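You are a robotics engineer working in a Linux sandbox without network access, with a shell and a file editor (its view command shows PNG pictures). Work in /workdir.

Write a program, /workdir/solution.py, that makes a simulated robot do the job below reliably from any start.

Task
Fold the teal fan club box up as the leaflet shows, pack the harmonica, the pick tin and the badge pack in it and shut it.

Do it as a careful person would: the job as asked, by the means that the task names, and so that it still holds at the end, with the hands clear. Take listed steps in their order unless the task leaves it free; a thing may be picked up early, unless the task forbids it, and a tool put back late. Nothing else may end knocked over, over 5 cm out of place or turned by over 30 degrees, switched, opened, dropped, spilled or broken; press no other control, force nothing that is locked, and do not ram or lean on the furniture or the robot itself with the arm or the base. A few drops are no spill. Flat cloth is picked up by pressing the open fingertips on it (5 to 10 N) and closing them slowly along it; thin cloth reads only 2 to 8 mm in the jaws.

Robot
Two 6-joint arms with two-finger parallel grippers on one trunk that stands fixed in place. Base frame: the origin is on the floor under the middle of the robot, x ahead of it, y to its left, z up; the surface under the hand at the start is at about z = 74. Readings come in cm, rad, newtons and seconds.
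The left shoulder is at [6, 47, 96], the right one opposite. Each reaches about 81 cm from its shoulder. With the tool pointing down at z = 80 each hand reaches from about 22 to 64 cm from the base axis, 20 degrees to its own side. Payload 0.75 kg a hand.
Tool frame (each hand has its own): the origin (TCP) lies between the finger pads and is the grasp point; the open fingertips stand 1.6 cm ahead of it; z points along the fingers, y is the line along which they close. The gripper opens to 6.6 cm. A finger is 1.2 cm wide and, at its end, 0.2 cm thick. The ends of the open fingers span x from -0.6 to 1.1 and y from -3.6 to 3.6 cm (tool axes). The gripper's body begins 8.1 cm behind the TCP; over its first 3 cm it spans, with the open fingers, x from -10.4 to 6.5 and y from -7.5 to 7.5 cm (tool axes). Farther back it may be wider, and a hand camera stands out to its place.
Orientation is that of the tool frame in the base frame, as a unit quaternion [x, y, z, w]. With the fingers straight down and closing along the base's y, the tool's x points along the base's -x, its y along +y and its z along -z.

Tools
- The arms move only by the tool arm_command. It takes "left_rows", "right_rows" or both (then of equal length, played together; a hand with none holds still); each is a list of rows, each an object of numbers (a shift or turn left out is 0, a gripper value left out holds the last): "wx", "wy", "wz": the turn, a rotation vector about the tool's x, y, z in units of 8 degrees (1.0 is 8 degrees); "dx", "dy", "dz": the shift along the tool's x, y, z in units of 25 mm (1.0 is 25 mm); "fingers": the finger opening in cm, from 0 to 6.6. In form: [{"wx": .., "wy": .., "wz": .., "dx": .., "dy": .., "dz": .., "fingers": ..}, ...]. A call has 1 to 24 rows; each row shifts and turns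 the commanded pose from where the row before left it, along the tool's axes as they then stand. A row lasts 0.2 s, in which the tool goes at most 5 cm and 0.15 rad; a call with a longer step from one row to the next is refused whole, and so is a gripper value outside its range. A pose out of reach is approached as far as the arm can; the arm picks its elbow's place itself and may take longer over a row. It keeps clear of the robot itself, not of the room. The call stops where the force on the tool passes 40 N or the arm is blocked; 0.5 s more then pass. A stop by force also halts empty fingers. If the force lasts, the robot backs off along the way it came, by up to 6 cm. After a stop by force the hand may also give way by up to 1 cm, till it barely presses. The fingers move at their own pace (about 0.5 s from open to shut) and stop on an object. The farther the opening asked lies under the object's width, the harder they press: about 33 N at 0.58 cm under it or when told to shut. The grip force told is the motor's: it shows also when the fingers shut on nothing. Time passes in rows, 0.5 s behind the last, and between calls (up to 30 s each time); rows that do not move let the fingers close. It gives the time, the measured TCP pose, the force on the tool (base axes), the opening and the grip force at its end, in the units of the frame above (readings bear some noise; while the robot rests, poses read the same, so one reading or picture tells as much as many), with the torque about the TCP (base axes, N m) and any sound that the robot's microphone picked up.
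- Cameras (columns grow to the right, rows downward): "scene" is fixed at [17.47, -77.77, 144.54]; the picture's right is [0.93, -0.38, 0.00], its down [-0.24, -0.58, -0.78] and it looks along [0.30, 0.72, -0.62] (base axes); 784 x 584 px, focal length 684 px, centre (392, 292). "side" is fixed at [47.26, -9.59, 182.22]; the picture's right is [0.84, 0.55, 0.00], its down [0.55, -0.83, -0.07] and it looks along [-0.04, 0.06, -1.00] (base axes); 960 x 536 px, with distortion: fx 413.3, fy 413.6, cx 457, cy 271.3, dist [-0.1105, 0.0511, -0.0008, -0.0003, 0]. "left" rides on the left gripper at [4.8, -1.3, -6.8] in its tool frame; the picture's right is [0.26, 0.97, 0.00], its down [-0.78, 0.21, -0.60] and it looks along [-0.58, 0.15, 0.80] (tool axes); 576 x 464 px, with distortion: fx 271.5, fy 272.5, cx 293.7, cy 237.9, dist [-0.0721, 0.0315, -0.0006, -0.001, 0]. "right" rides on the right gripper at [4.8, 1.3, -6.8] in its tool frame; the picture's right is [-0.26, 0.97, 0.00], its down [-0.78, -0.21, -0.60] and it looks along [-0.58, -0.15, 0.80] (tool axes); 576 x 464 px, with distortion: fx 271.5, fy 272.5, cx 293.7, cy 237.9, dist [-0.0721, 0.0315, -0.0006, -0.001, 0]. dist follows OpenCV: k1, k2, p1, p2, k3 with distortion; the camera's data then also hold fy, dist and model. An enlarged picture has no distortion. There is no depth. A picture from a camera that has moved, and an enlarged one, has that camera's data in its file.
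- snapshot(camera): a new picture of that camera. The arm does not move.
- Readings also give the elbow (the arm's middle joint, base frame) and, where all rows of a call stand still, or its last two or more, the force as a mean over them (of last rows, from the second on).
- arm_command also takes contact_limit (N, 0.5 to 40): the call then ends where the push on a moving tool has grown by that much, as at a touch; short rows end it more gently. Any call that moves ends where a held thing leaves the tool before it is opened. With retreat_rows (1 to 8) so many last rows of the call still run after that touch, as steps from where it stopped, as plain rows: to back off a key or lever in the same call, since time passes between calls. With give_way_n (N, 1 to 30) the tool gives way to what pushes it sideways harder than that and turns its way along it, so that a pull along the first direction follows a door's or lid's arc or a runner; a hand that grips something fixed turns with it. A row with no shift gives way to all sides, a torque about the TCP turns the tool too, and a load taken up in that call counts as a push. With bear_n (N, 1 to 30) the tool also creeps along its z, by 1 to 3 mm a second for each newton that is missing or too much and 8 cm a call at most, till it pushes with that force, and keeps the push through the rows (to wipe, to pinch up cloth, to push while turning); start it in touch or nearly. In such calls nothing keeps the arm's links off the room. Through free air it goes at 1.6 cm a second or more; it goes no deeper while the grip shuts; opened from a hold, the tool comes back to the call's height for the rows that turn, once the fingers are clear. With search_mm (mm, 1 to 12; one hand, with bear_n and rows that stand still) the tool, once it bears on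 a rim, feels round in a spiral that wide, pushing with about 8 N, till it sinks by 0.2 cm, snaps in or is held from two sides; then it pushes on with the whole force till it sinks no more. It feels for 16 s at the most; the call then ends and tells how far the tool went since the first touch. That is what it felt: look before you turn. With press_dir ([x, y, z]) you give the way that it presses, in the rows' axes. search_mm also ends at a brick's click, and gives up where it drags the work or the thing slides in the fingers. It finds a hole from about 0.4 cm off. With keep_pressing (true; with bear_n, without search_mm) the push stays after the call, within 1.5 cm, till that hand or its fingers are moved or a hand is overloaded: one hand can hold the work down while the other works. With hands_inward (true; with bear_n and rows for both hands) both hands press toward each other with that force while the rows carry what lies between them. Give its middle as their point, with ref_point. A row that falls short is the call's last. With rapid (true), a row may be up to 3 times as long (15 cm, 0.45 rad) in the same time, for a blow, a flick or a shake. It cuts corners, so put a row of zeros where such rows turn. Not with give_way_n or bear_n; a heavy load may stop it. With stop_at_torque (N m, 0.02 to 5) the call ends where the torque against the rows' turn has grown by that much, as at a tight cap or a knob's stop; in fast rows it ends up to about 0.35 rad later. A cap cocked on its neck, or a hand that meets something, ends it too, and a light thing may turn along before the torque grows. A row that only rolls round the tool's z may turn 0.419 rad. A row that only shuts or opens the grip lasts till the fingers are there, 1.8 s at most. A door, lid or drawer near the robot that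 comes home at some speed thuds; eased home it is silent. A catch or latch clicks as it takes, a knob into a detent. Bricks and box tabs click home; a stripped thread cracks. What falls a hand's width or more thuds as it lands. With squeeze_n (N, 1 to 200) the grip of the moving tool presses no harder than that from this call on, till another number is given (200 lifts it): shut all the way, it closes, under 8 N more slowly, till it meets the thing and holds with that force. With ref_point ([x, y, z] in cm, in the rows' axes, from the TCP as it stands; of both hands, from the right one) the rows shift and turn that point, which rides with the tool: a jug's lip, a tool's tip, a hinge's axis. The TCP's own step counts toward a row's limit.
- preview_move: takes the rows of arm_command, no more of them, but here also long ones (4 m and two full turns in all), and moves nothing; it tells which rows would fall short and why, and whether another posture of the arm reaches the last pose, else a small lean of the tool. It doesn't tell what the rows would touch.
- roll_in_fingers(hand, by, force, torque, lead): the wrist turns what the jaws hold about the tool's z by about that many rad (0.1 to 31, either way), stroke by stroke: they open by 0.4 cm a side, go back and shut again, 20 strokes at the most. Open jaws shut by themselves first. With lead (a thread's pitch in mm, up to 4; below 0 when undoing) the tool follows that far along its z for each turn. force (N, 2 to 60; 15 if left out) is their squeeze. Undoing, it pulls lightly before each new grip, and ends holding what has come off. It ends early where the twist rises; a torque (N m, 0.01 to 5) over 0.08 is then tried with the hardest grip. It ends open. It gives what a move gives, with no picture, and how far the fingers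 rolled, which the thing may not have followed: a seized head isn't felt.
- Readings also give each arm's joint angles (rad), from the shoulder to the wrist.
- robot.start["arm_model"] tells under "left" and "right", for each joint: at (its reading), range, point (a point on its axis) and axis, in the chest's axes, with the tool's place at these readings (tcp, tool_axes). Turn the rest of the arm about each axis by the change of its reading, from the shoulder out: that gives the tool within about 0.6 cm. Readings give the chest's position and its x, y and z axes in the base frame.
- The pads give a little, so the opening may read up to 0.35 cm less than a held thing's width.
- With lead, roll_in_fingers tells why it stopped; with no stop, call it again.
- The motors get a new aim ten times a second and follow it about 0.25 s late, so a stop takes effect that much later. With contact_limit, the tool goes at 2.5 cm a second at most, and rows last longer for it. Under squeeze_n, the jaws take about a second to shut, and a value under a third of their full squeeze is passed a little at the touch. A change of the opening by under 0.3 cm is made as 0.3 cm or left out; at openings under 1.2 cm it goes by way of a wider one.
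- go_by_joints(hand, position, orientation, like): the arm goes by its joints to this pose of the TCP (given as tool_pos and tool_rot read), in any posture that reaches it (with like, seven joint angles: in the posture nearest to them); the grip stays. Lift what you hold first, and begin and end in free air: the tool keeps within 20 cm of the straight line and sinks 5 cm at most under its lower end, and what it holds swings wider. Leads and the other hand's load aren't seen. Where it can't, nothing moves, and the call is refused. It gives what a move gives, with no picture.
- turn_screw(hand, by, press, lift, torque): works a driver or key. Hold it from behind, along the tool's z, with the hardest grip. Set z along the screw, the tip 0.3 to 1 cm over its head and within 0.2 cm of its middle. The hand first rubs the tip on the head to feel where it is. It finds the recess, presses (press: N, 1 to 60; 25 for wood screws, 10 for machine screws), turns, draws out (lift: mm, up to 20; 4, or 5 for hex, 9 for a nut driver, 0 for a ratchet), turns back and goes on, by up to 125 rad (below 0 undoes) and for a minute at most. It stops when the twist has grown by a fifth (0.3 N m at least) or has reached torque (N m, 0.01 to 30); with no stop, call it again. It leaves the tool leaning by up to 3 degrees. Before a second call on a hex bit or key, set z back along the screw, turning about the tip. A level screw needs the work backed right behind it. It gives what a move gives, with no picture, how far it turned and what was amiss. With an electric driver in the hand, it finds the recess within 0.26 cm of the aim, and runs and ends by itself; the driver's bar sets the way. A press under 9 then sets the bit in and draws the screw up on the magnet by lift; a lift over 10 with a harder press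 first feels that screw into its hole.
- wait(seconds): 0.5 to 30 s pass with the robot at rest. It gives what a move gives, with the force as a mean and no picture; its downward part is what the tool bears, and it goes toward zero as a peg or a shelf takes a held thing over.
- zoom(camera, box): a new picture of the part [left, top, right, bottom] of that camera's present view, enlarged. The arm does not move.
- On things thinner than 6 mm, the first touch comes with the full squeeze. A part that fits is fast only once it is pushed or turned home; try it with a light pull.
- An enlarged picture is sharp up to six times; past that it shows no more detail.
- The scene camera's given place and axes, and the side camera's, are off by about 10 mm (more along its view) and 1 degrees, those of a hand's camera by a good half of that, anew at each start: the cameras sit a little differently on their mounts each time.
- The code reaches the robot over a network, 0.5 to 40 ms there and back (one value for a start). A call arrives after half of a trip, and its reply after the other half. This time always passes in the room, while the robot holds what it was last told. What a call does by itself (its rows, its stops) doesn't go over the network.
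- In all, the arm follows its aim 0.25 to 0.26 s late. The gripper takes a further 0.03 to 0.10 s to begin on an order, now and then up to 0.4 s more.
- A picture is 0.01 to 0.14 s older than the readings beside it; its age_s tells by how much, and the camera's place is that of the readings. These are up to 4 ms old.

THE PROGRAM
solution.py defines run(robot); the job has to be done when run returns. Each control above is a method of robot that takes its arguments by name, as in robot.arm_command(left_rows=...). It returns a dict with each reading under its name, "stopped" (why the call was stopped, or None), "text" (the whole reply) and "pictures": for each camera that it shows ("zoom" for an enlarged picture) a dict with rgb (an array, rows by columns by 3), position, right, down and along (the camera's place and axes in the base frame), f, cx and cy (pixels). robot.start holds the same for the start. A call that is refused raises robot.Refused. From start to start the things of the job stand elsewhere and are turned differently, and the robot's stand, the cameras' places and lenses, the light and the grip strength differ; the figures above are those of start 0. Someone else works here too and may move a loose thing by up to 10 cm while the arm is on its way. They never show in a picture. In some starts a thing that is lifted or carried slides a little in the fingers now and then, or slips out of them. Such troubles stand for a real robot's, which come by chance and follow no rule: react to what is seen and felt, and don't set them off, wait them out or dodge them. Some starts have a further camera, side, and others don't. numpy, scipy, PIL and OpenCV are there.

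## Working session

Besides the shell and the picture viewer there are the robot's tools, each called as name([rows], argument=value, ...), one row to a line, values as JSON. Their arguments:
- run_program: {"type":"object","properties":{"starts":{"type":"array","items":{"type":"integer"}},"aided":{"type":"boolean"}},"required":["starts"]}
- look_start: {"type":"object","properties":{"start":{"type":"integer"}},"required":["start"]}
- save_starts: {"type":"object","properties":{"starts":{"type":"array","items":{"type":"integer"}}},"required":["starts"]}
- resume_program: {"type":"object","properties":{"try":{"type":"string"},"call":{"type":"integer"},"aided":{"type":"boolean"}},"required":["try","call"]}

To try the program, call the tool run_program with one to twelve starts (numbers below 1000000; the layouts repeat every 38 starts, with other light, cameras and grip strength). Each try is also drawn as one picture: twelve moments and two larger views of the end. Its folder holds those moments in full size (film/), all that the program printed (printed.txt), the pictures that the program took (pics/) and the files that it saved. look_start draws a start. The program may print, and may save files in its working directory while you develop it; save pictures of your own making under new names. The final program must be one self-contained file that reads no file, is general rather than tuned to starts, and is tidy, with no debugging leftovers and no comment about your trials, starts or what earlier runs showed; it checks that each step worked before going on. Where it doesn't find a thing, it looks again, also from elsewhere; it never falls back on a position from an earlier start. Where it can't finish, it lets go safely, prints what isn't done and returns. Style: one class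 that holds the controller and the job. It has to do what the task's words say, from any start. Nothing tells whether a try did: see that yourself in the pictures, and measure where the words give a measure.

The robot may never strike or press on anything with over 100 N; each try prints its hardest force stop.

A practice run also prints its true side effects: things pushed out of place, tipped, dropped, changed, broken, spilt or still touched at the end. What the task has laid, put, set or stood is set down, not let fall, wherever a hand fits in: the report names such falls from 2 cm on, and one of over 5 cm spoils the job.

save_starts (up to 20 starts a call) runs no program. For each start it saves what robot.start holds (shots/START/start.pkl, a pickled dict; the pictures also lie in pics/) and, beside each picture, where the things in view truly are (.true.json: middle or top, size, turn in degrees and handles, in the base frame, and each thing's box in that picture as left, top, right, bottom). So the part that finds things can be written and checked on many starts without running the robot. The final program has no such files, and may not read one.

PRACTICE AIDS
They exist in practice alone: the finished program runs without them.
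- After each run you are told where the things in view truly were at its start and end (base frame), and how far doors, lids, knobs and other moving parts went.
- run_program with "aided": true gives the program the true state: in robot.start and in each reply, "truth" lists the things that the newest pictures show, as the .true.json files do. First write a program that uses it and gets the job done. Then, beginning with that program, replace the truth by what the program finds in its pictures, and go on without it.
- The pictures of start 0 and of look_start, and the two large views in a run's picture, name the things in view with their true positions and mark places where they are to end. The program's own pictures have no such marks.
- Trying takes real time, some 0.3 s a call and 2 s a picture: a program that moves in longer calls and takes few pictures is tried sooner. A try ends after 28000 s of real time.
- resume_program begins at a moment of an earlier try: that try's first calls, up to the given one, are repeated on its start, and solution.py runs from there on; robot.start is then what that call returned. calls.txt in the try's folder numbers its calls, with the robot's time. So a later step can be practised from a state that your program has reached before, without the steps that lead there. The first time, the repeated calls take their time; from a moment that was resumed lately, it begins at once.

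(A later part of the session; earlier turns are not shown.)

```bash
cd /workdir; cat src/b_core.py
```

```text
# Layout of the estimate: box (x, y, yaw), fold angles, joint and camera-mount errors of each
# arm, errors of the fixed cameras, and the jitter of the newest picture.
BOX, FOLDS = slice(0, 3), slice(3, 17)
ERRORS = {"left": slice(17, 29), "right": slice(29, 41), "scene": slice(41, 47), "side": slice(47, 53)}
JITTER = slice(53, 59)
ARM_SPREAD = [0.015, 0.015, 0.015, 0.05, 0.05, 0.05] + [0.45] * 3 + [0.01] * 3
FIXED_SPREAD = [1.2, 1.2, 2.0, 0.018, 0.018, 0.018]
JITTER_SPREAD = np.array([0.04] * 3 + [0.002] * 3)
JOINTS = [0, 1, 3, 4, 5, 6]
STIFFNESS = np.array([60, 240, 260, 70, 300, 30])  # of the joints, N m per rad
# Silhouette of a finger in the tool frame (y from its inner tip), as straight pieces.
FINGER_LINES = np.array([[(1.32, 1.34, -0.9), (0.8, 0.2, 1.67)], [(0.55, 0.01, 1.67), (-0.17, 0.0, 1.67)],
                         [(-0.17, 0.0, 1.67), (-1.11, 0.26, -0.9)]])


class BoxPacker:
    def __init__(self, robot):
        self.robot = robot
        self.reading = robot.start
        self.arms = {}
        for hand in HANDS:
            model = robot.start["arm_model"][hand]
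            self.arms[hand] = {
                "rest": np.array(model["at"])[JOINTS],
                "range": np.array(model["range"])[JOINTS],
                "points": np.array(model["point"])[JOINTS] + robot.start["chest position"],
                "axes": np.array([unit(model["axis"][k]) for k in JOINTS]),
                "tool": frame(Rotation.from_matrix(np.transpose(model["tool_axes"])).as_matrix(),
                              np.add(model["tcp"], robot.start["chest position"]))}
        self.mount = {hand: inverse(self.read_pose(hand)) @ read_picture(robot.start["pictures"][hand])["pose"]
                      for hand in HANDS}
        self.command = {hand: self.read_pose(hand) for hand in HANDS}
        self.aim = {hand: self.read_joints(hand) for hand in HANDS}
        self.slack = {hand: np.zeros(6) for hand in HANDS}
        self.learnt = {hand: np.zeros((2, 6)) for hand in HANDS}
        self.fixed_cameras = [name for name in ("scene", "side") if name in robot.start["pictures"]]
        self.holding = dict.fromkeys(HANDS)
        self.wood = {name: wood_colour(read_picture(data)) for name, data in robot.start["pictures"].items()}
        self.gifts = {}  # where each was last seen
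        self.fetched_at = None  # the left hand's pose as it took the gift that it carries
        self.ground = 0.0  # height of a fingertip that bears on the card
        self.clicks = 0
        self.shown = 0
        self.state = np.zeros(59)
        self.state[BOX] = 40, -12, 0
        self.cover = np.diag(np.square([3, 3, 4] + [0.3] * 14 + ARM_SPREAD * 2 + FIXED_SPREAD * 2 + [1] * 6))

    # ------------------------------------------------------------ kinematics

    def read_pose(self, hand):
        return frame(Rotation.from_quat(self.reading[hand + "_tool_rot"]).as_matrix(),
                     self.reading[hand + "_tool_pos"])

    def read_joints(self, hand):
        return np.array(self.reading[hand + "_joint angles"])[JOINTS]

    def forward(self, hand, joints):
        """Tool pose and Jacobian at these joint angles."""
        arm, chain, points, axes = self.arms[hand], np.eye(4), [], []
        for point, axis, angle in zip(arm["points"], arm["axes"], joints - arm["rest"]):
            points.append(carry(chain, point))
            axes.append(chain[:3, :3] @ axis)
            chain = chain @ about(point, turn(axis * angle))
        tool = chain @ arm["tool"]
        return tool, np.hstack([np.cross(axes, tool[:3, 3] - points), axes]).T

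    def solve(self, hand, pose, seed):
        """Joint angles near seed that reach pose, or None."""
        joints = seed.copy()
        for _ in range(30):
            tool, jacobian = self.forward(hand, joints)
            miss = np.r_[pose[:3, 3] - tool[:3, 3], rotvec(pose[:3, :3] @ tool[:3, :3].T)]
            if abs(miss[:3]).max() < 0.002 and abs(miss[3:]).max() < 1e-4:
                return joints
            step = np.linalg.lstsq(jacobian, miss, rcond=None)[0]
            joints += step * min(1, 0.4 / abs(step).max())
            joints[2] = max(joints[2], 0.2)
        return None

    def joint_errors(self, hand):
        return self.state[ERRORS[hand]][:6]

    def tool(self, hand):
        """Where the tool truly is."""
        joints = self.read_joints(hand)
        return (self.forward(hand, joints + self.joint_errors(hand))[0] @ inverse(self.forward(hand, joints)[0])
                @ self.read_pose(hand))

    def posture(self, hand, pose):
        """True joint angles for pose with the elbow up and the wrist unflipped, or None if out of range."""
        arm = self.arms[hand]
        wrist = carry(pose, [0, 0, -20]) - arm["points"][1]
        home = arm["points"][4] - arm["points"][1]
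        swing = np.radians(wrap(np.degrees(np.arctan2(wrist[1], wrist[0]) - np.arctan2(home[1], home[0]))))
        seed = np.array([arm["rest"][0] + swing * arm["axes"][0, 2], 0.6, 1.2, 0, 1.3, 0])
        start = self.forward(hand, seed)[0]
        seed[5] += np.radians(wrap(lean_and_spin(pose[:3, :3])[1] - lean_and_spin(start[:3, :3])[1])) \
            * np.sign(arm["axes"][5, 2])
        joints = self.solve(hand, pose, seed)
        if joints is None:
            return None
        joints[5] = np.radians(wrap(np.degrees(joints[5])))
        return joints if self.in_range(hand, joints, 0.12) and joints[2] > 0.4 else None

    def reaches(self, hand, pose):
        return (carry(pose, BODY)[:, ::2] > STAND).any(1).all() and self.posture(hand, pose) is not None

    def in_range(self, hand, joints, margin):
        low, high = self.arms[hand]["range"].T
        return ((joints - self.joint_errors(hand) > low + margin) & (joints - self.joint_errors(hand) < high - margin)).all()

    # ------------------------------------------------------------ motion

    def hear(self, reading):
        self.reading = reading
        self.clicks += sum(line.count("click") for line in reading["text"].splitlines() if line.startswith("heard"))

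    def dwell(self, seconds=8):
        """A crease takes its set while it is held."""
        self.hear(self.robot.wait(seconds=seconds))

    def play(self, rows, **options):
        """Send rows ({hand: list}) in calls of at most 24."""
        count = max(map(len, rows.values()))
        for first in range(0, count, 24):
            part = {hand + "_rows": (some + [{"dx": 0}] * (count - len(some)))[first:first + 24]
                    for hand, some in rows.items()}
            self.hear(self.robot.arm_command(**part, **options))
            if self.reading["stopped"]:
                self.after_stop()
                return False
            if "out of reach" in self.reading["text"]:
                raise Hitch("a pose was out of reach")
        return True

    def after_stop(self):
        """A stop makes both arms hold where they are: take note, and let a hand that pins the box bear on again."""
        holding, self.holding, why = self.holding, dict.fromkeys(HANDS), self.reading["stopped"]
        for hand in HANDS:
            self.aim[hand], self.slack[hand] = self.read_joints(hand), np.zeros(6)
            self.command[hand] = self.forward(hand, self.aim[hand] + self.softness(hand, self.aim[hand]).mean(0))[0]
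        for hand, hold in holding.items():
            if hold:
                self.pin(hand, *hold)
        self.reading["stopped"] = why

    def rows_to(self, hand, joints):
        """Rows that take the commanded pose to these read joint angles."""
        goal, rows = self.forward(hand, joints)[0], []
        whole = inverse(self.command[hand]) @ goal
        count = int(max(np.linalg.norm(whole[:3, 3]) / 4.9, np.linalg.norm(rotvec(whole[:3, :3])) / 0.148)) + 1
        for left in range(count, 0, -1):
            rest = inverse(self.command[hand]) @ goal
            shift, spin = rest[:3, 3] / left, rotvec(rest[:3, :3]) / left
            rows.append(dict(zip(("dx", "dy", "dz", "wx", "wy", "wz"), map(float, np.r_[shift / 2.5, np.degrees(spin) / 8]))))
            self.command[hand] = self.command[hand] @ twist(np.r_[shift, spin])
        return rows

    def trace(self, hand, poses, pace):
        """True joint angles, one set a row, along straight lines through poses."""
        joints = self.aim[hand] + self.joint_errors(hand)
        last, track = self.forward(hand, joints)[0], []
        for pose in poses:
            (lean_a, spin_a), (lean_b, spin_b) = lean_and_spin(last[:3, :3]), lean_and_spin(pose[:3, :3])
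            spin = wrap(spin_b - spin_a)
            limit = self.arms[hand]["range"][5, 1]
            end = self.posture(hand, pose)
            if end is not None and abs(end[5] - joints[5] - np.radians(spin) * np.sign(self.arms[hand]["axes"][5, 2])) > limit:
                spin -= 360 * np.sign(spin)
            swing = np.radians(np.hypot(np.linalg.norm(lean_b - lean_a), spin))
            count = int(max(np.linalg.norm(pose[:3, 3] - last[:3, 3]) / pace, swing / min(0.13, 0.08 * pace))) + 1
            for share in np.arange(1, count + 1) / count:
                step = frame(attitude(lean_a + share * (lean_b - lean_a), spin_a + share * spin),
                             last[:3, 3] + share * (pose[:3, 3] - last[:3, 3]))
                joints = self.solve(hand, step, joints)
                if joints is None or not self.in_range(hand, joints, 0.03):
                    raise Hitch(f"the {hand} hand cannot reach {np.round(step[:3, 3], 1)}")
                track.append(joints)
            last = pose
        return track

    def softness(self, hand, joints):
        """The lead that each joint needs over its aim while it turns down, and while it turns up."""
        wrist = carry(self.forward(hand, joints)[0], [0, 0, -14]) - self.arms[hand]["points"][1]
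        load = np.hypot(*wrist[:2]) / 50
        sag = np.radians([0, -1.0 * load, -0.45, 0, -0.05, 0])
        drag = np.radians([0.16, 0.35 + 0.45 * load, 0.36, 0.12, 0.18, 0.15])
        return np.array([sag - drag, sag + drag]) + self.learnt[hand]

    def rows_at(self, hand, joints, force=np.zeros(3)):
        """Rows to these read joint angles, led for friction and for a force (N, base axes) to be exerted."""
        self.aim[hand] = joints
        low, high = self.softness(hand, joints)
        lead = (low + high + self.slack[hand] * (high - low)) / 2
        lead += self.forward(hand, joints)[1][:3].T @ force / 100 / STIFFNESS
        return self.rows_to(hand, joints + lead)

    def rows_for(self, hand, poses, pace=3.0, fingers=None, force=np.zeros(3), firm=False):
        """Rows through true poses.  If firm, the shoulder's friction is never counted on to help with the force."""
        rows = []
        for joints in self.trace(hand, poses, pace):
            joints = joints - self.joint_errors(hand)
            self.slack[hand] = np.clip(self.slack[hand] + (joints - self.aim[hand]) / np.radians(0.12), -1, 1)
            if firm:
                self.slack[hand][1] = 1
            rows += self.rows_at(hand, joints, force)
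        if fingers is not None:
            rows[0]["fingers"] = float(fingers)
        return rows

    def move(self, hand, poses, pace=3.0, fingers=None, rest=0, press=0, push=(0, 0), firm=False, may_stop=False,
             **options):
        """Go through poses, bearing down with press newtons and along u, v with push."""
        self.holding[hand] = None
        for _ in range(5):
            rows = self.rows_for(hand, poses, pace, fingers, self.box()[:3, :3] @ [*push, -press], firm)
            if self.play({hand: rows + [{"dx": 0}] * rest}, **options):
                return True
            if "left the tool" not in self.reading["stopped"] or self.fetched_at is not None:
                break
            gaps = [np.linalg.norm((pose - self.tool(hand))[:3] * (10, 10, 10, 1)) for pose in poses]
            poses = poses[int(np.argmin(gaps)):]
        if not may_stop:
            raise Hitch(f"the {hand} hand was stopped")
        return False

    def pin(self, hand, pose, press):
        if not self.move(hand, [pose], 0.5, rest=1, press=press, may_stop=True):
            press *= 0.7
            self.move(hand, [pose], 0.5, rest=1, press=press)
        self.holding[hand] = pose, press

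    def lag(self, hand):
        """From the TCP to its aim, in base axes."""
        return self.forward(hand, self.aim[hand])[0][:3, 3] - self.read_pose(hand)[:3, 3]

    def settle(self, hand, tolerance=0.1):
        """In free air, work off what friction has left between the tool and its aim."""
        for _ in range(4):
            if np.linalg.norm(self.lag(hand)) < tolerance:
                break
            miss = self.aim[hand] - self.read_joints(hand)
            self.learnt[hand] += 0.8 * miss * [self.slack[hand] == -1, self.slack[hand] == 1]
            self.slack[hand] = np.where(abs(miss) > 0.001, np.sign(miss), self.slack[hand])
            self.play({hand: self.rows_at(hand, self.aim[hand]) + [{"dx": 0}]})

    def synchronise(self, hand):
        """In free air, make the robot's commanded pose a known one."""
        self.aim[hand], self.slack[hand] = self.read_joints(hand), np.zeros(6)
        self.learnt[hand] = np.zeros((2, 6))
        pose = self.forward(hand, self.aim[hand] + self.softness(hand, self.aim[hand]).mean(0))[0]
        self.hear(self.robot.go_by_joints(hand=hand, position=pose[:3, 3].tolist(),
                                          orientation=Rotation.from_matrix(pose[:3, :3]).as_quat().tolist()))
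        self.command[hand] = pose

    def grip(self, hand, opening, rows=3, **options):
        self.play({hand: [{"fingers": float(opening)}] * rows}, **options)

    def width(self, hand):
        return self.reading[hand + "_grip_width"]

    def load(self, hand):
        """The downward push that the motors tell, their friction included."""
        return self.reading[hand + "_ft_force"][2]

    def squeeze(self, hand):
        return self.reading[hand + "_grasp_force"]

    # ------------------------------------------------------------ the estimate

    def box(self, state=None):
        x, y, yaw = (self.state if state is None else state)[BOX]
        return frame(rot(Z, yaw), (x, y, TABLE + HALF))

    def fold(self, name):
        return self.state[3 + CREASES.index(name)]

    def frames(self, state=None):
        state = self.state if state is None else state
        return panel_frames(self.box(state), state[FOLDS])

    def forget(self, index, spread, value=None):
        """Widen one entry of the estimate, after something may have moved it."""
        self.cover[index, index] += spread ** 2
        if value is not None:
            self.state[index] = value

    def expect(self, name, angle, spread):
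        k = 3 + CREASES.index(name)
        self.cover[k], self.cover[:, k] = 0, 0
        self.forget(k, spread, angle)

    def doubt(self, name):
        k = 3 + CREASES.index(name)
        return np.sqrt(self.cover[k, k])

    def loosen_box(self, shift, yaw):
        for index, spread in enumerate((shift, shift, yaw)):
            self.forget(index, spread)

    def camera(self, picture, state=None):
        """Where the camera of this picture truly was."""
        state = self.state if state is None else state
        name, pose = picture["camera"], picture["pose"]
        errors = state[ERRORS[name]]
        if name in HANDS:
            joints = picture["joints"]
            pose = self.forward(name, joints + errors[:6])[0] @ inverse(self.forward(name, joints)[0]) @ pose
        return pose @ twist(errors[-6:])

    def label(self, name, data):
        picture = dict(read_picture(data), camera=name)
        if name in HANDS:
            picture["joints"] = self.read_joints(name)
        return picture

    def snap(self, name):
        return self.label(name, self.robot.snapshot(camera=name)["pictures"][name])

    def slopes(self, picture, state, points, normals, panels):
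        """Derivatives, by the state, of where points on the panels fall along the pixel normals."""
        pose = self.camera(picture, state) @ twist(state[JITTER])
        here = project(picture, pose, points)
        pull = np.column_stack([((project(picture, pose, points + 1e-3 * axis) - here) * normals).sum(1) / 1e-3
                                for axis in np.eye(3)])
        moment = np.cross(points, pull)
        slopes, frames = np.zeros((len(points), len(state))), self.frames(state)
        slopes[:, :2] = pull[:, :2]
        slopes[:, 2] = np.radians(np.cross(points - frames[0, :3, 3], pull)[:, 2])
        for k, name in enumerate(CREASES):
            point, axis = carry(frames[k + 1], PANELS[name][1]), frames[k + 1, :3, :3] @ PANELS[name][2]
            slopes[:, 3 + k] = np.radians(np.cross(points - point, pull) @ axis) * CARRIES[k, panels]
        for k in np.r_[ERRORS[picture["camera"]], JITTER]:
            nudged = state.copy()
            nudged[k] += 1e-5
            change = (self.camera(picture, nudged) @ twist(nudged[JITTER]) @ inverse(pose) - np.eye(4)) / 1e-5
            slopes[:, k] = -pull @ change[:3, 3] - moment @ change[(2, 0, 1), (1, 2, 0)]
        return slopes

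    def fit(self, picture, prior, cover, state, wanted):
        """Refine state on the wanted edges.  Gives the state and its covariance."""
        trust = np.linalg.inv(cover)
        for shrink in (1, 0.7, 0.45, 0.3, 0.18, 0.1, 0, 0):
            index, local, pixels, normals = visible_edges(
                picture, self.camera(picture, state) @ twist(state[JITTER]), self.frames(state), wanted)
            if len(index) < 12:
                return prior, cover
            panels = EDGE_PANEL[index]

            def placed(guess):
                own = self.frames(guess)[panels]
                return np.einsum("nij,nj->ni", own[:, :3, :3], local) + own[:, :3, 3]

            slopes = self.slopes(picture, state, placed(state), normals, panels)
            width = np.sqrt(np.einsum("ni,ij,nj->n", slopes, cover, slopes))
            reach = np.maximum(3.0, shrink * np.minimum(50, 2.2 * width))
            found, offset = match_outline(picture, pixels, normals, reach)
            found &= abs(offset - slopes @ (prior - state)) < 3.5 * width + 2
            if found.sum() < 12:
                return prior, cover
            goal = pixels + offset[:, None] * normals
            for sharpness in (3, 5, 8):
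                scale = np.maximum(0.7, reach / sharpness)
                pose = self.camera(picture, state) @ twist(state[JITTER])
                miss = ((project(picture, pose, placed(state)) - goal) * normals).sum(1)
                weight = found / (1 + (miss / scale) ** 2) / (2 * scale) ** 2
                total = trust + slopes.T @ (slopes * weight[:, None])
                state = state - np.linalg.solve(total, slopes.T @ (weight * miss) + trust @ (state - prior))
        return state, np.linalg.inv(total)

    def search_folds(self, picture, pose, state, group, spreads, wanted):
        """The angles of a group of creases that the picture bears out best, and their votes."""
        entries, step = np.add(group, 3), 1.0 + len(group)
        ranges = [np.arange(max(0, middle - 3 * spread), min(180, middle + 3 * spread), step)
                  for middle, spread in zip(state[entries], spreads)]
        best, guess = (None, -np.inf), state.copy()
        for angles in itertools.product(*ranges):
            guess[entries] = angles
            votes = edge_votes(picture, *visible_edges(picture, pose, self.frames(guess), wanted)[2:])
            votes -= 0.5 * (((guess - state)[entries] / spreads) ** 2).sum()
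            if votes > best[1]:
                best = angles, votes
        return best

    def track(self, picture):
        """Fit the estimate to the card's edges in a picture.  False, and no change, if the picture belies it."""
        prior, cover = self.state.copy(), self.cover.copy()
        prior[JITTER], cover[JITTER], cover[:, JITTER] = 0, 0, 0
        cover[JITTER, JITTER] = np.diag(JITTER_SPREAD ** 2)
        spread = np.sqrt(np.diag(cover)[FOLDS])
        doubtful = spread > 5

        def known():
            return ~CARRIES[doubtful].any(0)[EDGE_PANEL]

        state, new_cover = self.fit(picture, prior, cover, prior, known())
        pose = self.camera(picture, state) @ twist(state[JITTER])
        found_one = False
        for k, name in enumerate(CREASES):
            if not doubtful[k] or CARRIES[:k, k + 1][doubtful[:k]].any():
                continue
            group = [k] + [n for n in range(k + 1, len(CREASES)) if doubtful[n] and CREASES[n] == SEARCHED_WITH.get(name)]
            doubtful[group] = False
            angles, votes = self.search_folds(picture, pose, state, group, spread[group], known() & CARRIES[k][EDGE_PANEL])
            doubtful[group] = votes < 4 * len(group) ** 2
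            if not doubtful[k]:
                state, found_one, entries = state.copy(), True, np.add(group, 3)
                state[entries] = prior[entries] = angles
                cover[entries], cover[:, entries] = 0, 0
                cover[entries, entries] = 3 ** 2
        if found_one:
            state, new_cover = self.fit(picture, prior, cover, state, known())
        pose = self.camera(picture, state) @ twist(state[JITTER])
        self.shown, belied = agreement(picture, *visible_edges(picture, pose, self.frames(state), known())[2:])
        if belied > 8 + 0.5 * self.shown:
            return False
        self.state, self.cover = state, new_cover
        return True

    def sight_fingers(self, picture):
        """Correct the hand camera's mount from where the open fingers show in its picture."""
        hand = picture["camera"]
        shares = np.linspace(0.15, 0.85, 6)[:, None, None]
        way = np.tile(FINGER_LINES[:, 1] - FINGER_LINES[:, 0], (6, 1))
        points = (FINGER_LINES[:, 0] + shares * way[:3]).reshape(-1, 3) + [0, self.reading[hand + "_grip_width"] / 2, 0]
        points, way = np.vstack([points, points * (1, -1, 1)]), np.vstack([way, way * (1, -1, 1)])
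        columns = np.r_[ERRORS[hand]][6:]
        prior, trust = self.state.copy(), np.linalg.inv(self.cover)

        def pixels_of(places, errors):
            return project(picture, self.mount[hand] @ twist(errors), places)

        state = prior.copy()
        for reach in (12, 8, 5, 3, 3):
            pixels = pixels_of(points, state[columns])
            normals = (pixels_of(points + 0.01 * way, state[columns]) - pixels)[:, ::-1] * (-1, 1)
            normals *= (np.sign(points[:, 1]) / np.linalg.norm(normals, axis=1))[:, None]
            steps = np.arange(-reach - 6, reach + 6.01, 0.5)
            green = colours_at(picture, pixels[:, None] + steps[None, :, None] * normals[:, None])[..., 1]
            offset, score = best_peak(np.gradient(gaussian_filter1d(green, 1.0, axis=1), axis=1),
                                      np.roll(green, -4, 1) > 1.5 * np.roll(green, 4, 1), steps, reach)
            if (score > 1).mean() < 0.7:
                return False
            slopes = np.zeros((len(points), len(state)))
            slopes[:, columns] = np.column_stack([((pixels_of(points, state[columns] + 1e-5 * nudge) - pixels)
                                                   * normals).sum(1) / 1e-5 for nudge in np.eye(6)])
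            weight = (score > 1) / (1 + (2 * offset / reach) ** 2) / 2.5 ** 2
            total = trust + slopes.T @ (slopes * weight[:, None])
            state = state + np.linalg.solve(total, slopes.T @ (weight * offset) - trust @ (state - prior))
        self.state, self.cover = state, np.linalg.inv(total)
        return True

    def place(self, point, lean=(0, 0), spin=0, part=(0.25, 0, TIP)):
        """The TCP pose that brings a part of the tool to a point; point, lean and spin are in the box frame."""
        return self.box() @ frame(attitude(lean, spin), point) @ frame(origin=np.negative(part))

    def locate_box(self, pictures, yaws):
        """Find the box, folded as estimated, anywhere on the table."""
        corners = [carry(pose, np.column_stack([PANELS[name][3], np.zeros(len(PANELS[name][3]))]))
                   for name, pose in zip(NAMES, panel_frames(np.eye(4), self.state[FOLDS]))]
        maps = [(teal_evidence(from_above(picture, self.camera(picture), TABLE)),
                 self.box()[:3, 3] - self.camera(picture)[:3, 3]) for picture in pictures]
        scores = np.array([sum(silhouette_score(evidence, corners, view, yaw) for evidence, view in maps) for yaw in yaws])
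        best, row, column = np.unravel_index(scores.argmax(), scores.shape)
        self.cover[BOX], self.cover[:, BOX] = 0, 0
        self.state[BOX] = *MAP_XY[row, column], yaws[best]
        self.loosen_box(2.5, 4)
```

```bash
cd /workdir; sed -n 1,400p src/c_job.py
```

```text
    # ------------------------------------------------------------ looking

    def look(self, camera):
        """Correct the estimate by a new picture, also where the box has been shifted a little."""
        picture = self.snap(camera)
        for shift in (0, 1.2, 2.5):
            self.loosen_box(shift, 2.5 * shift)
            if self.track(picture):
                return picture
        raise Hitch("the box is not as expected")

    def tip(self, hand, side=0):
        """Box-frame place of the fingertip on that side of the tool, or of the point between both."""
        return carry(inverse(self.box()) @ self.tool(hand), (0.25, side * self.width(hand) / 2, TIP))

    def clear_height(self, start, end):
        """The height at which a TCP passes over the card from one place to another."""
        own = self.frames()[EDGE_PANEL]
        card = np.einsum("nij,nj->ni", own[:, :3, :3], EDGE_PLACE) + own[:, :3, 3]
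        gaps = np.linalg.norm(card[:, None, :2] - np.linspace(start, end, 12)[:, :2], axis=2).min(1)
        return np.max(card[gaps < 7, 2] + 2.2, initial=TABLE + 9) + TIP

    def hop(self, hand, pose, fingers=None):
        """Go to a pose by way of a height that is clear of the box."""
        way = [self.tool(hand), pose.copy()]
        height = self.clear_height(way[0][:3, 3], pose[:3, 3])
        if np.linalg.norm(way[0][:2, 3] - pose[:2, 3]) < 1 and abs(rotvec(way[0][:3, :3] @ pose[:3, :3].T)).max() < 0.1:
            way = []
        for point in way:
            point[2, 3] = max(point[2, 3], height)
        self.move(hand, way + [pose], fingers=fingers, rest=1)

    def park(self, hand):
        sign = 1 if hand == "left" else -1
        home, high = frame(attitude((0, 0), -20 * sign), (30, 32 * sign, 100)), self.tool(hand)
        if np.linalg.norm(high[:3, 3] - home[:3, 3]) > 3:
            high[2, 3] = max(high[2, 3], TABLE + 16, self.clear_height(high[:3, 3], home[:3, 3]))
            self.move(hand, [high, home])

    def inspect(self, hand, spot, spin, lean=(0, 0), height=11):
        self.hop(hand, self.place((*spot, height), lean, spin), OPEN)
        return self.look(hand)

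    def measure(self, hand, names, views):
        """Look from one view (spot, spin, lean) after another till these folds have been seen."""
        for view in views:
            self.inspect(hand, *view)
            if max(map(self.doubt, names)) < 4:
                return True
        return False

    def study(self, hand, views):
        """Learn an arm's errors by seeing the box from several postures."""
        x, y = self.state[:2]
        for ahead, aside, z, lean, spin in views:
            pose = frame(attitude(lean, spin), (np.clip(x + ahead, 30, 42), y + aside, z))
            if self.reaches(hand, pose):
                self.move(hand, [pose], fingers=OPEN, rest=2)
                self.look(hand)
        self.sight_fingers(self.snap(hand))

    def find_blank(self):
        pictures = [self.label(name, self.robot.start["pictures"][name]) for name in self.fixed_cameras + list(HANDS)]
        self.locate_box(pictures, np.arange(-84, 85, 3))
        for picture in pictures:
            self.track(picture)
        for hand in HANDS:
            self.synchronise(hand)

    def study_right(self):
        self.park("left")
        self.study("right", [(-6, -6, 88, (0, 0), 0), (-6, 4, 86, (15, 15), -60), (-4, -12, 84, (25, -10), 40),
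                             (-8, -2, 84, (-10, 20), 110), (-4, -14, 88, (0, 0), 170), (-8, 6, 83, (0, 30), 60)])

    def study_left(self):
        self.bring(40, -21)
        self.park("right")
        self.study("left", [(-8, 22, 90, (5, -10), -50), (-4, 20, 87, (25, -20), 20), (-8, 18, 86, (0, -35), -100),
                            (-8, 20, 88, (15, -15), -170), (-8, 16, 85, (30, -25), -50)])
        self.park("left")

    # ------------------------------------------------------------ holding and moving the box

    def bear_on(self, hand, pose, press):
        """Come down onto the card with the tool at pose, and bear on it."""
        self.move(hand, [frame(origin=0.6 * Z) @ pose], pace=1.5, rest=1)
        self.settle(hand, 0.15)
        self.pin(hand, pose, press)

    def hold_down(self, hand, spot, lean, spin):
        """Pin the box to the table with the shut fingers, as hard as the force limit safely allows."""
        if not self.holding[hand]:
            self.hop(hand, self.place((*spot, 6), lean, spin), 0)
            self.look(hand)
            self.bear_on(hand, self.place((*spot, 0.25), lean, spin), 10)
            pose, press = self.holding[hand]
            self.pin(hand, pose, press + np.clip(27 - self.load(hand), -5, 12))

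    def lift_off(self, hand, height=8):
        pose = self.tool(hand)
        self.move(hand, [frame(origin=0.6 * Z) @ pose], pace=0.5)
        self.move(hand, [frame(origin=height * Z) @ pose])

    def draw_back(self, hand, length=8):
        self.move(hand, [self.tool(hand) @ frame(origin=-length * Z)], 1.5)

    def slide(self, goal):
        """Press the open right fingertips on the floor and slide the blank near a place."""
        for attempt in range(6):
            away = (carry(self.box(), (0, -4, 0)) - self.arms["right"]["points"][0])[:2] @ self.box()[:2, :2]
            lean = unit(away) * np.clip(2 * (np.linalg.norm(away) - 47), 0, 28)
            self.inspect("right", (0, -4), 90, lean, 7)
            start, way = self.state[BOX].copy(), goal - self.state[:2]
            self.note("slide")
            if np.linalg.norm(way) < 2 + attempt / 2:
                return
            hold = self.place((0, -4, 0.15), lean, 90)
            self.bear_on("right", hold, 8)
            landed = self.tool("right")[:2, 3]
            shares = np.linspace(0, 1, 9)[1:, None] ** (1, 0.6 if way[1] < 0 else 1.6)
            self.move("right", [frame(origin=(*share * way, 0)) @ hold for share in shares], 1.0,
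                      press=8, push=6 * unit(way) @ self.box()[:2, :2], rest=1, may_stop=True)
            self.state[:2] = start[:2] + self.tool("right")[:2, 3] - landed
            self.note("slid")
            self.loosen_box(1.2, 5)
            self.lift_off("right", 4)
        raise Hitch("the blank could not be slid into reach")

    def panel(self, name, angles):
        """A panel's frame within the box frame, with some fold angles changed."""
        state = self.state.copy()
        for crease, angle in angles.items():
            state[3 + CREASES.index(crease)] = angle
        return inverse(self.box()) @ self.frames(state)[NAMES.index(name)]

    def on_panel(self, name, angles, point, spin):
        """The pose in which the jaws lie along a panel, the fingertips at a point of the flat blank."""
        upright = rot(PANELS[name][2], -90) @ attitude((0, 0), spin)
        return self.box() @ self.panel(name, angles) @ frame(upright, (*point, 0)) @ frame(origin=(-0.25, 0, -TIP))

    def on_side(self, name, angle=87):
        return self.on_panel(name, {name: angle}, (SIGN[name] * 10.5, -0.5), 90)

    def pinch_side(self, name, squeeze):
        """From just above a standing side, take it between the right jaws.  Gives the pose in the box frame."""
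        hold = self.on_side(name)
        self.move("right", [hold], 1.5, rest=1)
        self.settle("right")
        self.grip("right", 0, 6, squeeze_n=squeeze)
        return inverse(self.box()) @ hold

    def view_side(self, name):
        self.hop("right", frame(origin=6 * Z) @ self.on_side(name), OPEN)
        self.look("right")

    def steer(self, goal, name):
        """Pinch a standing side with the right hand and bring the box to a place."""
        for attempt in range(6):
            self.view_side(name)
            start = self.state[BOX].copy()
            if (abs(goal - start) < np.multiply((0.8, 0.8, 2.5), 1 + attempt / 3)).all():
                return
            hold = self.pinch_side(name, 25)
            shares = np.linspace(0, 1, 9)[1:, None] ** (1, 0.6 if goal[1] < start[1] else 1.6, 1)
            self.move("right", [self.box(start + share * (goal - start)) @ hold for share in shares], 1.0, rest=2)
            self.settle("right", 0.2)
            self.note("steered")
            self.state[BOX] = goal
            self.loosen_box(0.8, 3)
            self.grip("right", 4)
            self.lift_off("right", 5)
        raise Hitch("the box could not be brought into reach")

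    def bring(self, x, y):
        """Bring the box to a place where the hands can work on it; once a side stands, square to the robot."""
        if (abs((x, y, 0) - self.state[BOX]) < (1.3, 1.3, 4)).all():
            return
        for hand in HANDS:
            if self.holding[hand]:
                self.lift_off(hand, 9)
        self.park("left")
        standing = [name for name in SIDES if self.fold(name) > 55]
        if standing:
            self.steer(np.array([x, y, 0]), standing[0])
        else:
            self.slide(np.array([x, y]))

    # ------------------------------------------------------------ folding with one hand

    def astride(self, spot, out, spin, roll, width):
        """The pose with the inner fingertip on a spot; a positive roll lifts the finger that lies towards out."""
        inner = -np.sign(polar(spin + 90) @ out)
        part = (0.25, inner * (width / 2 + 0.25 * (roll > 0)), TIP)
        return self.place((*(spot - 0.25 * (roll > 0) * out), self.ground - 0.004 * max(roll, 0)), roll * out, spin, part)

    def land_astride(self, spot, out, spin, tilt, opening, aside=0):
        """Set one right fingertip on the card and the other beyond the panel that is to be folded."""
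        def above(height):
            return frame(origin=height * Z) @ self.astride(spot + aside * out, out, spin, tilt, opening)

        self.ground = 0.15
        self.hop("right", above(4 + 2 * aside), opening)
        self.look("right")
        if aside:
            self.move("right", [above(2.5)], 1.5)
        self.bear_on("right", self.astride(spot, out, spin, tilt, opening), 10)
        self.ground = np.clip(self.tip("right", -np.sign(polar(spin + 90) @ out))[2], -0.4, 0.5)

    def bear_astride(self, spot, out, spin, roll, width, pace, fingers=None, **options):
        """Move astride while the inner fingertip pins the card, and keep the push well under the force limit."""
        arrived = self.move("right", [self.astride(spot, out, spin, roll, width)], pace, fingers, 1,
                            press=10, push=-4 * out, firm=True, may_stop=True, **options)
        self.ground += np.clip((self.load("right") - 21) / 45, -0.15, 0.25) if arrived else 0.2

    def pinch_and_roll(self, out, spin, span, angle, most, limit):
        """Shut the jaws on a panel's edge, roll about the inner fingertip and let go.  Gives the angle reached."""
        inner = -np.sign(polar(spin + 90) @ out)
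        opening, squeeze = (span - 0.5) * (angle < 4), 6 if angle < 25 else 12
        self.grip("right", opening, 7, squeeze_n=squeeze)
        self.note("closed")
        spot, width = self.tip("right", inner)[:2], self.width("right")
        if self.squeeze("right") < 2 or width < 0.12:
            return None
        angle = 82 if width < 1 else max(angle + 6, np.degrees(np.arccos(min(1, width / span))))
        roll = np.clip(limit - angle, 5, most)
        self.bear_astride(spot, out, spin, 0, width, 0.8)
        self.grip("right", opening, 2, squeeze_n=squeeze + 3)
        self.bear_astride(spot, out, spin, roll, width, 0.8)
        self.note("rolled")
        if self.squeeze("right") < 2 or self.width("right") < 0.12:
            angle = None
        spot, width = self.tip("right", inner)[:2] + 0.25 * out, self.width("right")
        wide = min(OPEN, max(width + 1, span * polar(springback((angle or 0) + roll))[0] + 1.5))
        self.move("right", [self.astride(spot, out, spin, roll / 2, width)], 1.2, press=8, may_stop=True)
        self.move("right", [self.astride(spot, out, spin, max(0, roll / 2 - 4), wide), self.astride(spot, out, spin, 0, wide)],
                  1.2, wide, press=8, may_stop=True)
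        return angle and angle + roll

    def let_go_and_see(self, name, angle, spread, crease, out, spin):
        self.loosen_box(1.2, 3)
        self.expect(name, angle, spread)
        self.lift_off("right")
        self.synchronise("right")
        self.measure("right", [name], [(crease - 4 * out, spin), (crease - 7 * out, spin, 15 * out), (crease, spin, -10 * out)])
        self.note("seen " + name)
        self.est()

    def ratchet(self, name, crease, out, spin, span, goal, inset, station):
        """With the right hand alone, work a panel up off the table till it rests at about goal degrees or more."""
        for tilt in (-2.2, -2.8, -1.7, -2.2, -3.4, -2.2, -1.2, -2.8, -2.2, -4):
            if self.doubt(name) < 4 and self.fold(name) > goal - 4:
                return
            if np.linalg.norm(self.state[:2] - station) > 4:
                self.bring(*station)
            angle = self.fold(name)
            self.land_astride(crease - inset * out, out, spin, tilt * (angle < 4), min(OPEN, span + inset + 0.5))
            for most in (24, 48, 48, 48, 48)[int(angle >= 4):]:
                reached = self.pinch_and_roll(out, spin, span, angle, most, goal / 0.6 + 30)
                angle = springback(reached) if reached else angle
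                if not reached or angle >= goal:
                    break
            self.grip("right", OPEN)
            self.let_go_and_see(name, angle, 14, crease, out, spin)
        raise Hitch(f"the {name} panel could not be raised")

    def crimp(self, name, crease, out, span):
        """With one fingertip pinning the card, bend a standing panel right over with the other, and hold it there."""
        spot, aside = crease - 0.88 * span * out, 0.25 * span
        self.land_astride(spot, out, 90, 0, OPEN, aside)
        for roll in (12, 30):
            self.bear_astride(spot, out, 90, roll, OPEN, 1.0)
        self.note("leant")
        for opening in np.arange(5.9, 0.3 * span, -0.5):
            self.bear_astride(spot, out, 90, 30, opening, 0.3, opening, squeeze_n=12)
            self.note("crimp", "right", opening < 3.5)
            if self.squeeze("right") > 5 and opening < 0.75 * span:
                break
        self.dwell()
        self.ground += 0.3
        for opening in (4.5, OPEN):
            self.move("right", [self.astride(spot, out, 90, 12 * (OPEN - opening), opening)], 0.8, opening, may_stop=True)
        self.let_go_and_see(name, 78, 7, crease, out, 90)

    def stand_up(self, name, crease, span, station):
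        """Fold a side or a wing till it stays nearly upright."""
        out = np.sign(crease) * (1, 0)
        for good in (78, 78, 77, 76, 74):
            if self.doubt(name) < 4 and self.fold(name) > good:
                return
            self.bring(*station)
            self.ratchet(name, crease, out, 90, span, 56, 1.1, station)
            self.crimp(name, crease, out, span)
        raise Hitch(f"the {name} panel does not stay upright")

    def raise_side(self, name):
        x = 40 if name == "near" else 36 + 0.12 * max(0, -self.state[2])
        self.stand_up(name, np.array([8.15 * SIGN[name], 0]), 5.0, (x, -21.5))

    def raise_wing(self, side):
        self.stand_up(side + " wing", np.array([7.82 * SIGN[side], -21.5]), 4.05, (40.5, -11))

    def crease_inner_wall(self):
        self.bring(40, -21)
        self.ratchet("inner", np.array([0.5, 14.32]), Y[:2], 0, 4.78, 31, 0.3, (40, -21))

    def crease_flap(self):
        self.bring(40.5, -11)
        self.ratchet("flap", np.array([0, -29.8]), -Y[:2], 0, 4.15, 55, 1.1, (40.5, -11))

    def straighten(self, name):
        """Pinch a side and bring it back upright."""
        self.view_side(name)
        self.pinch_side(name, 15)
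        self.move("right", [self.on_side(name, 99)], 0.8, rest=2)
        self.grip("right", 3)
        self.lift_off("right", 7)
        self.note("straight")
        self.loosen_box(0.4, 1.5)
        self.expect(name, 81, 4)

    # ------------------------------------------------------------ folding with both hands

    def touching(self, panel, point, depth, lean, spin, finger=0, opening=0):
        """The pose in which the last depth cm of a finger (0: both, shut) touch a panel's outer face, the tip over point."""
        normal = attitude(lean, spin).T @ panel[:3, 2]
        corners = np.array([(a * (0.5 + 0.37 * t), b, -t) for t in (0, depth) for a in (-1, 1)
                            for b in (np.multiply((0.1 * t, 0.2 + 0.44 * t), finger) if finger else
                                      np.multiply((-1, 1), 0.2 + 0.44 * t))])
        return self.place(carry(panel, (*point, -HALF - (corners @ normal).max())), lean, spin,
                          (0.25, finger * opening / 2, TIP))

    def fold_ear(self, side, end):
        """Push an ear round with one fingertip, low down so that its side stays upright."""
        name, sign, way, opening = f"{side} {end} ear", SIGN[side], SIGN[end], 3.4
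        if end == "back":
            hand, tries, rest = "right", (141, 146, 150), 60
            views = [((sign * 5, -5), -90, (0, 12)), ((sign * 2, -3), -90, (10 * sign, 12))]
        else:
            hand, tries, rest = "left", (143, 147, 151), 52
            views = [((sign * 5, 13), 20, (15, -28)), ((sign * 3, 15), 90, (15, -28))]

        def at(angle):
            stretch = np.interp(angle, (35, 85), (0, 1)) * (name == "far front ear")
            return self.touching(self.panel(name, {name: angle}), (sign * (9.0 + stretch), way * 12.7), 2.5,
                                 (15 * stretch, -34 * way), -90 * way + sign * way * np.clip(angle - 100, 0, 33), sign * way, opening)

        for last in tries:
            first = self.fold(name)
            aside = 1.8 * self.box()[:3, :3] @ (polar(first) * (sign, way) @ [X, Y])
            self.hop(hand, frame(origin=8 * Z + aside) @ at(first), opening)
            self.look(hand)
            self.move(hand, [frame(origin=5 * Z + aside) @ at(first)], 1.5, rest=1)
            self.settle(hand, 0.2)
            self.move(hand, [frame(origin=aside) @ at(first)], 1.5, rest=1)
            self.move(hand, [at(angle) for angle in np.linspace(first, last, 13)], 1.0, rest=1)
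            self.dwell()
            self.note("pushed", hand)
            self.move(hand, [at(angle) for angle in np.linspace(last, 45, 5)[1:]], 1.5)
            self.lift_off(hand, 7)
            self.loosen_box(0.3, 1.5)
            self.expect(name, 55, 20)
            self.expect(side, self.fold(side), 3)
            seen = self.measure(hand, [name], views)
            self.note("ear", hand)
            self.est()
            if seen and self.fold(name) > rest:
                return
        raise Hitch(f"the {name} does not stay folded in")

    def fold_ears(self, end):
        """One hand pins the box while the other folds both ears at one end."""
        if end == "back":
            self.bring(39, -20)
            self.hop("right", self.place((0, -10, 14), (0, 10), -90))
            self.hold_down("left", (0, 11.2), (12, -30), 0)
        else:
            self.bring(35.5, -20)
            self.hold_down("right", (0, -4), (0, 20), -90)
        for side in SIDES:
            if self.doubt(f"{side} {end} ear") > 4 or self.fold(f"{side} {end} ear") < 70:
                self.fold_ear(side, end)
        self.lift_off("left" if end == "back" else "right", 9)
        self.park("left")

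    def jaw(self, v, w, lean, opening, side):
        """The left hand's pose, jaws across the front wall, with the inner (side -1) or outer fingertip at v, w."""
        return self.place((0, v, w), (0, -lean), 0, (0.25, side * opening / 2, TIP))

    def raise_front(self):
        """Take the inner wall by its faces and lift the front wall with it, then push that upright from behind."""
        def on_arc(front):
            return (8.66, 0) + 5.66 * polar(front) + 2.8 * polar(54)

        self.bring(35.5, -20)
        self.hold_down("right", (0, -3), (0, 25), -90)
        self.hop("left", self.jaw(*on_arc(0) + 8 * polar(54), 36, 0, 0), OPEN)
        self.look("left")
        self.move("left", [self.jaw(*on_arc(0), 36, 0, 0)], 1.2, 5.4, 1)
        self.grip("left", 0, 6, squeeze_n=14)
```

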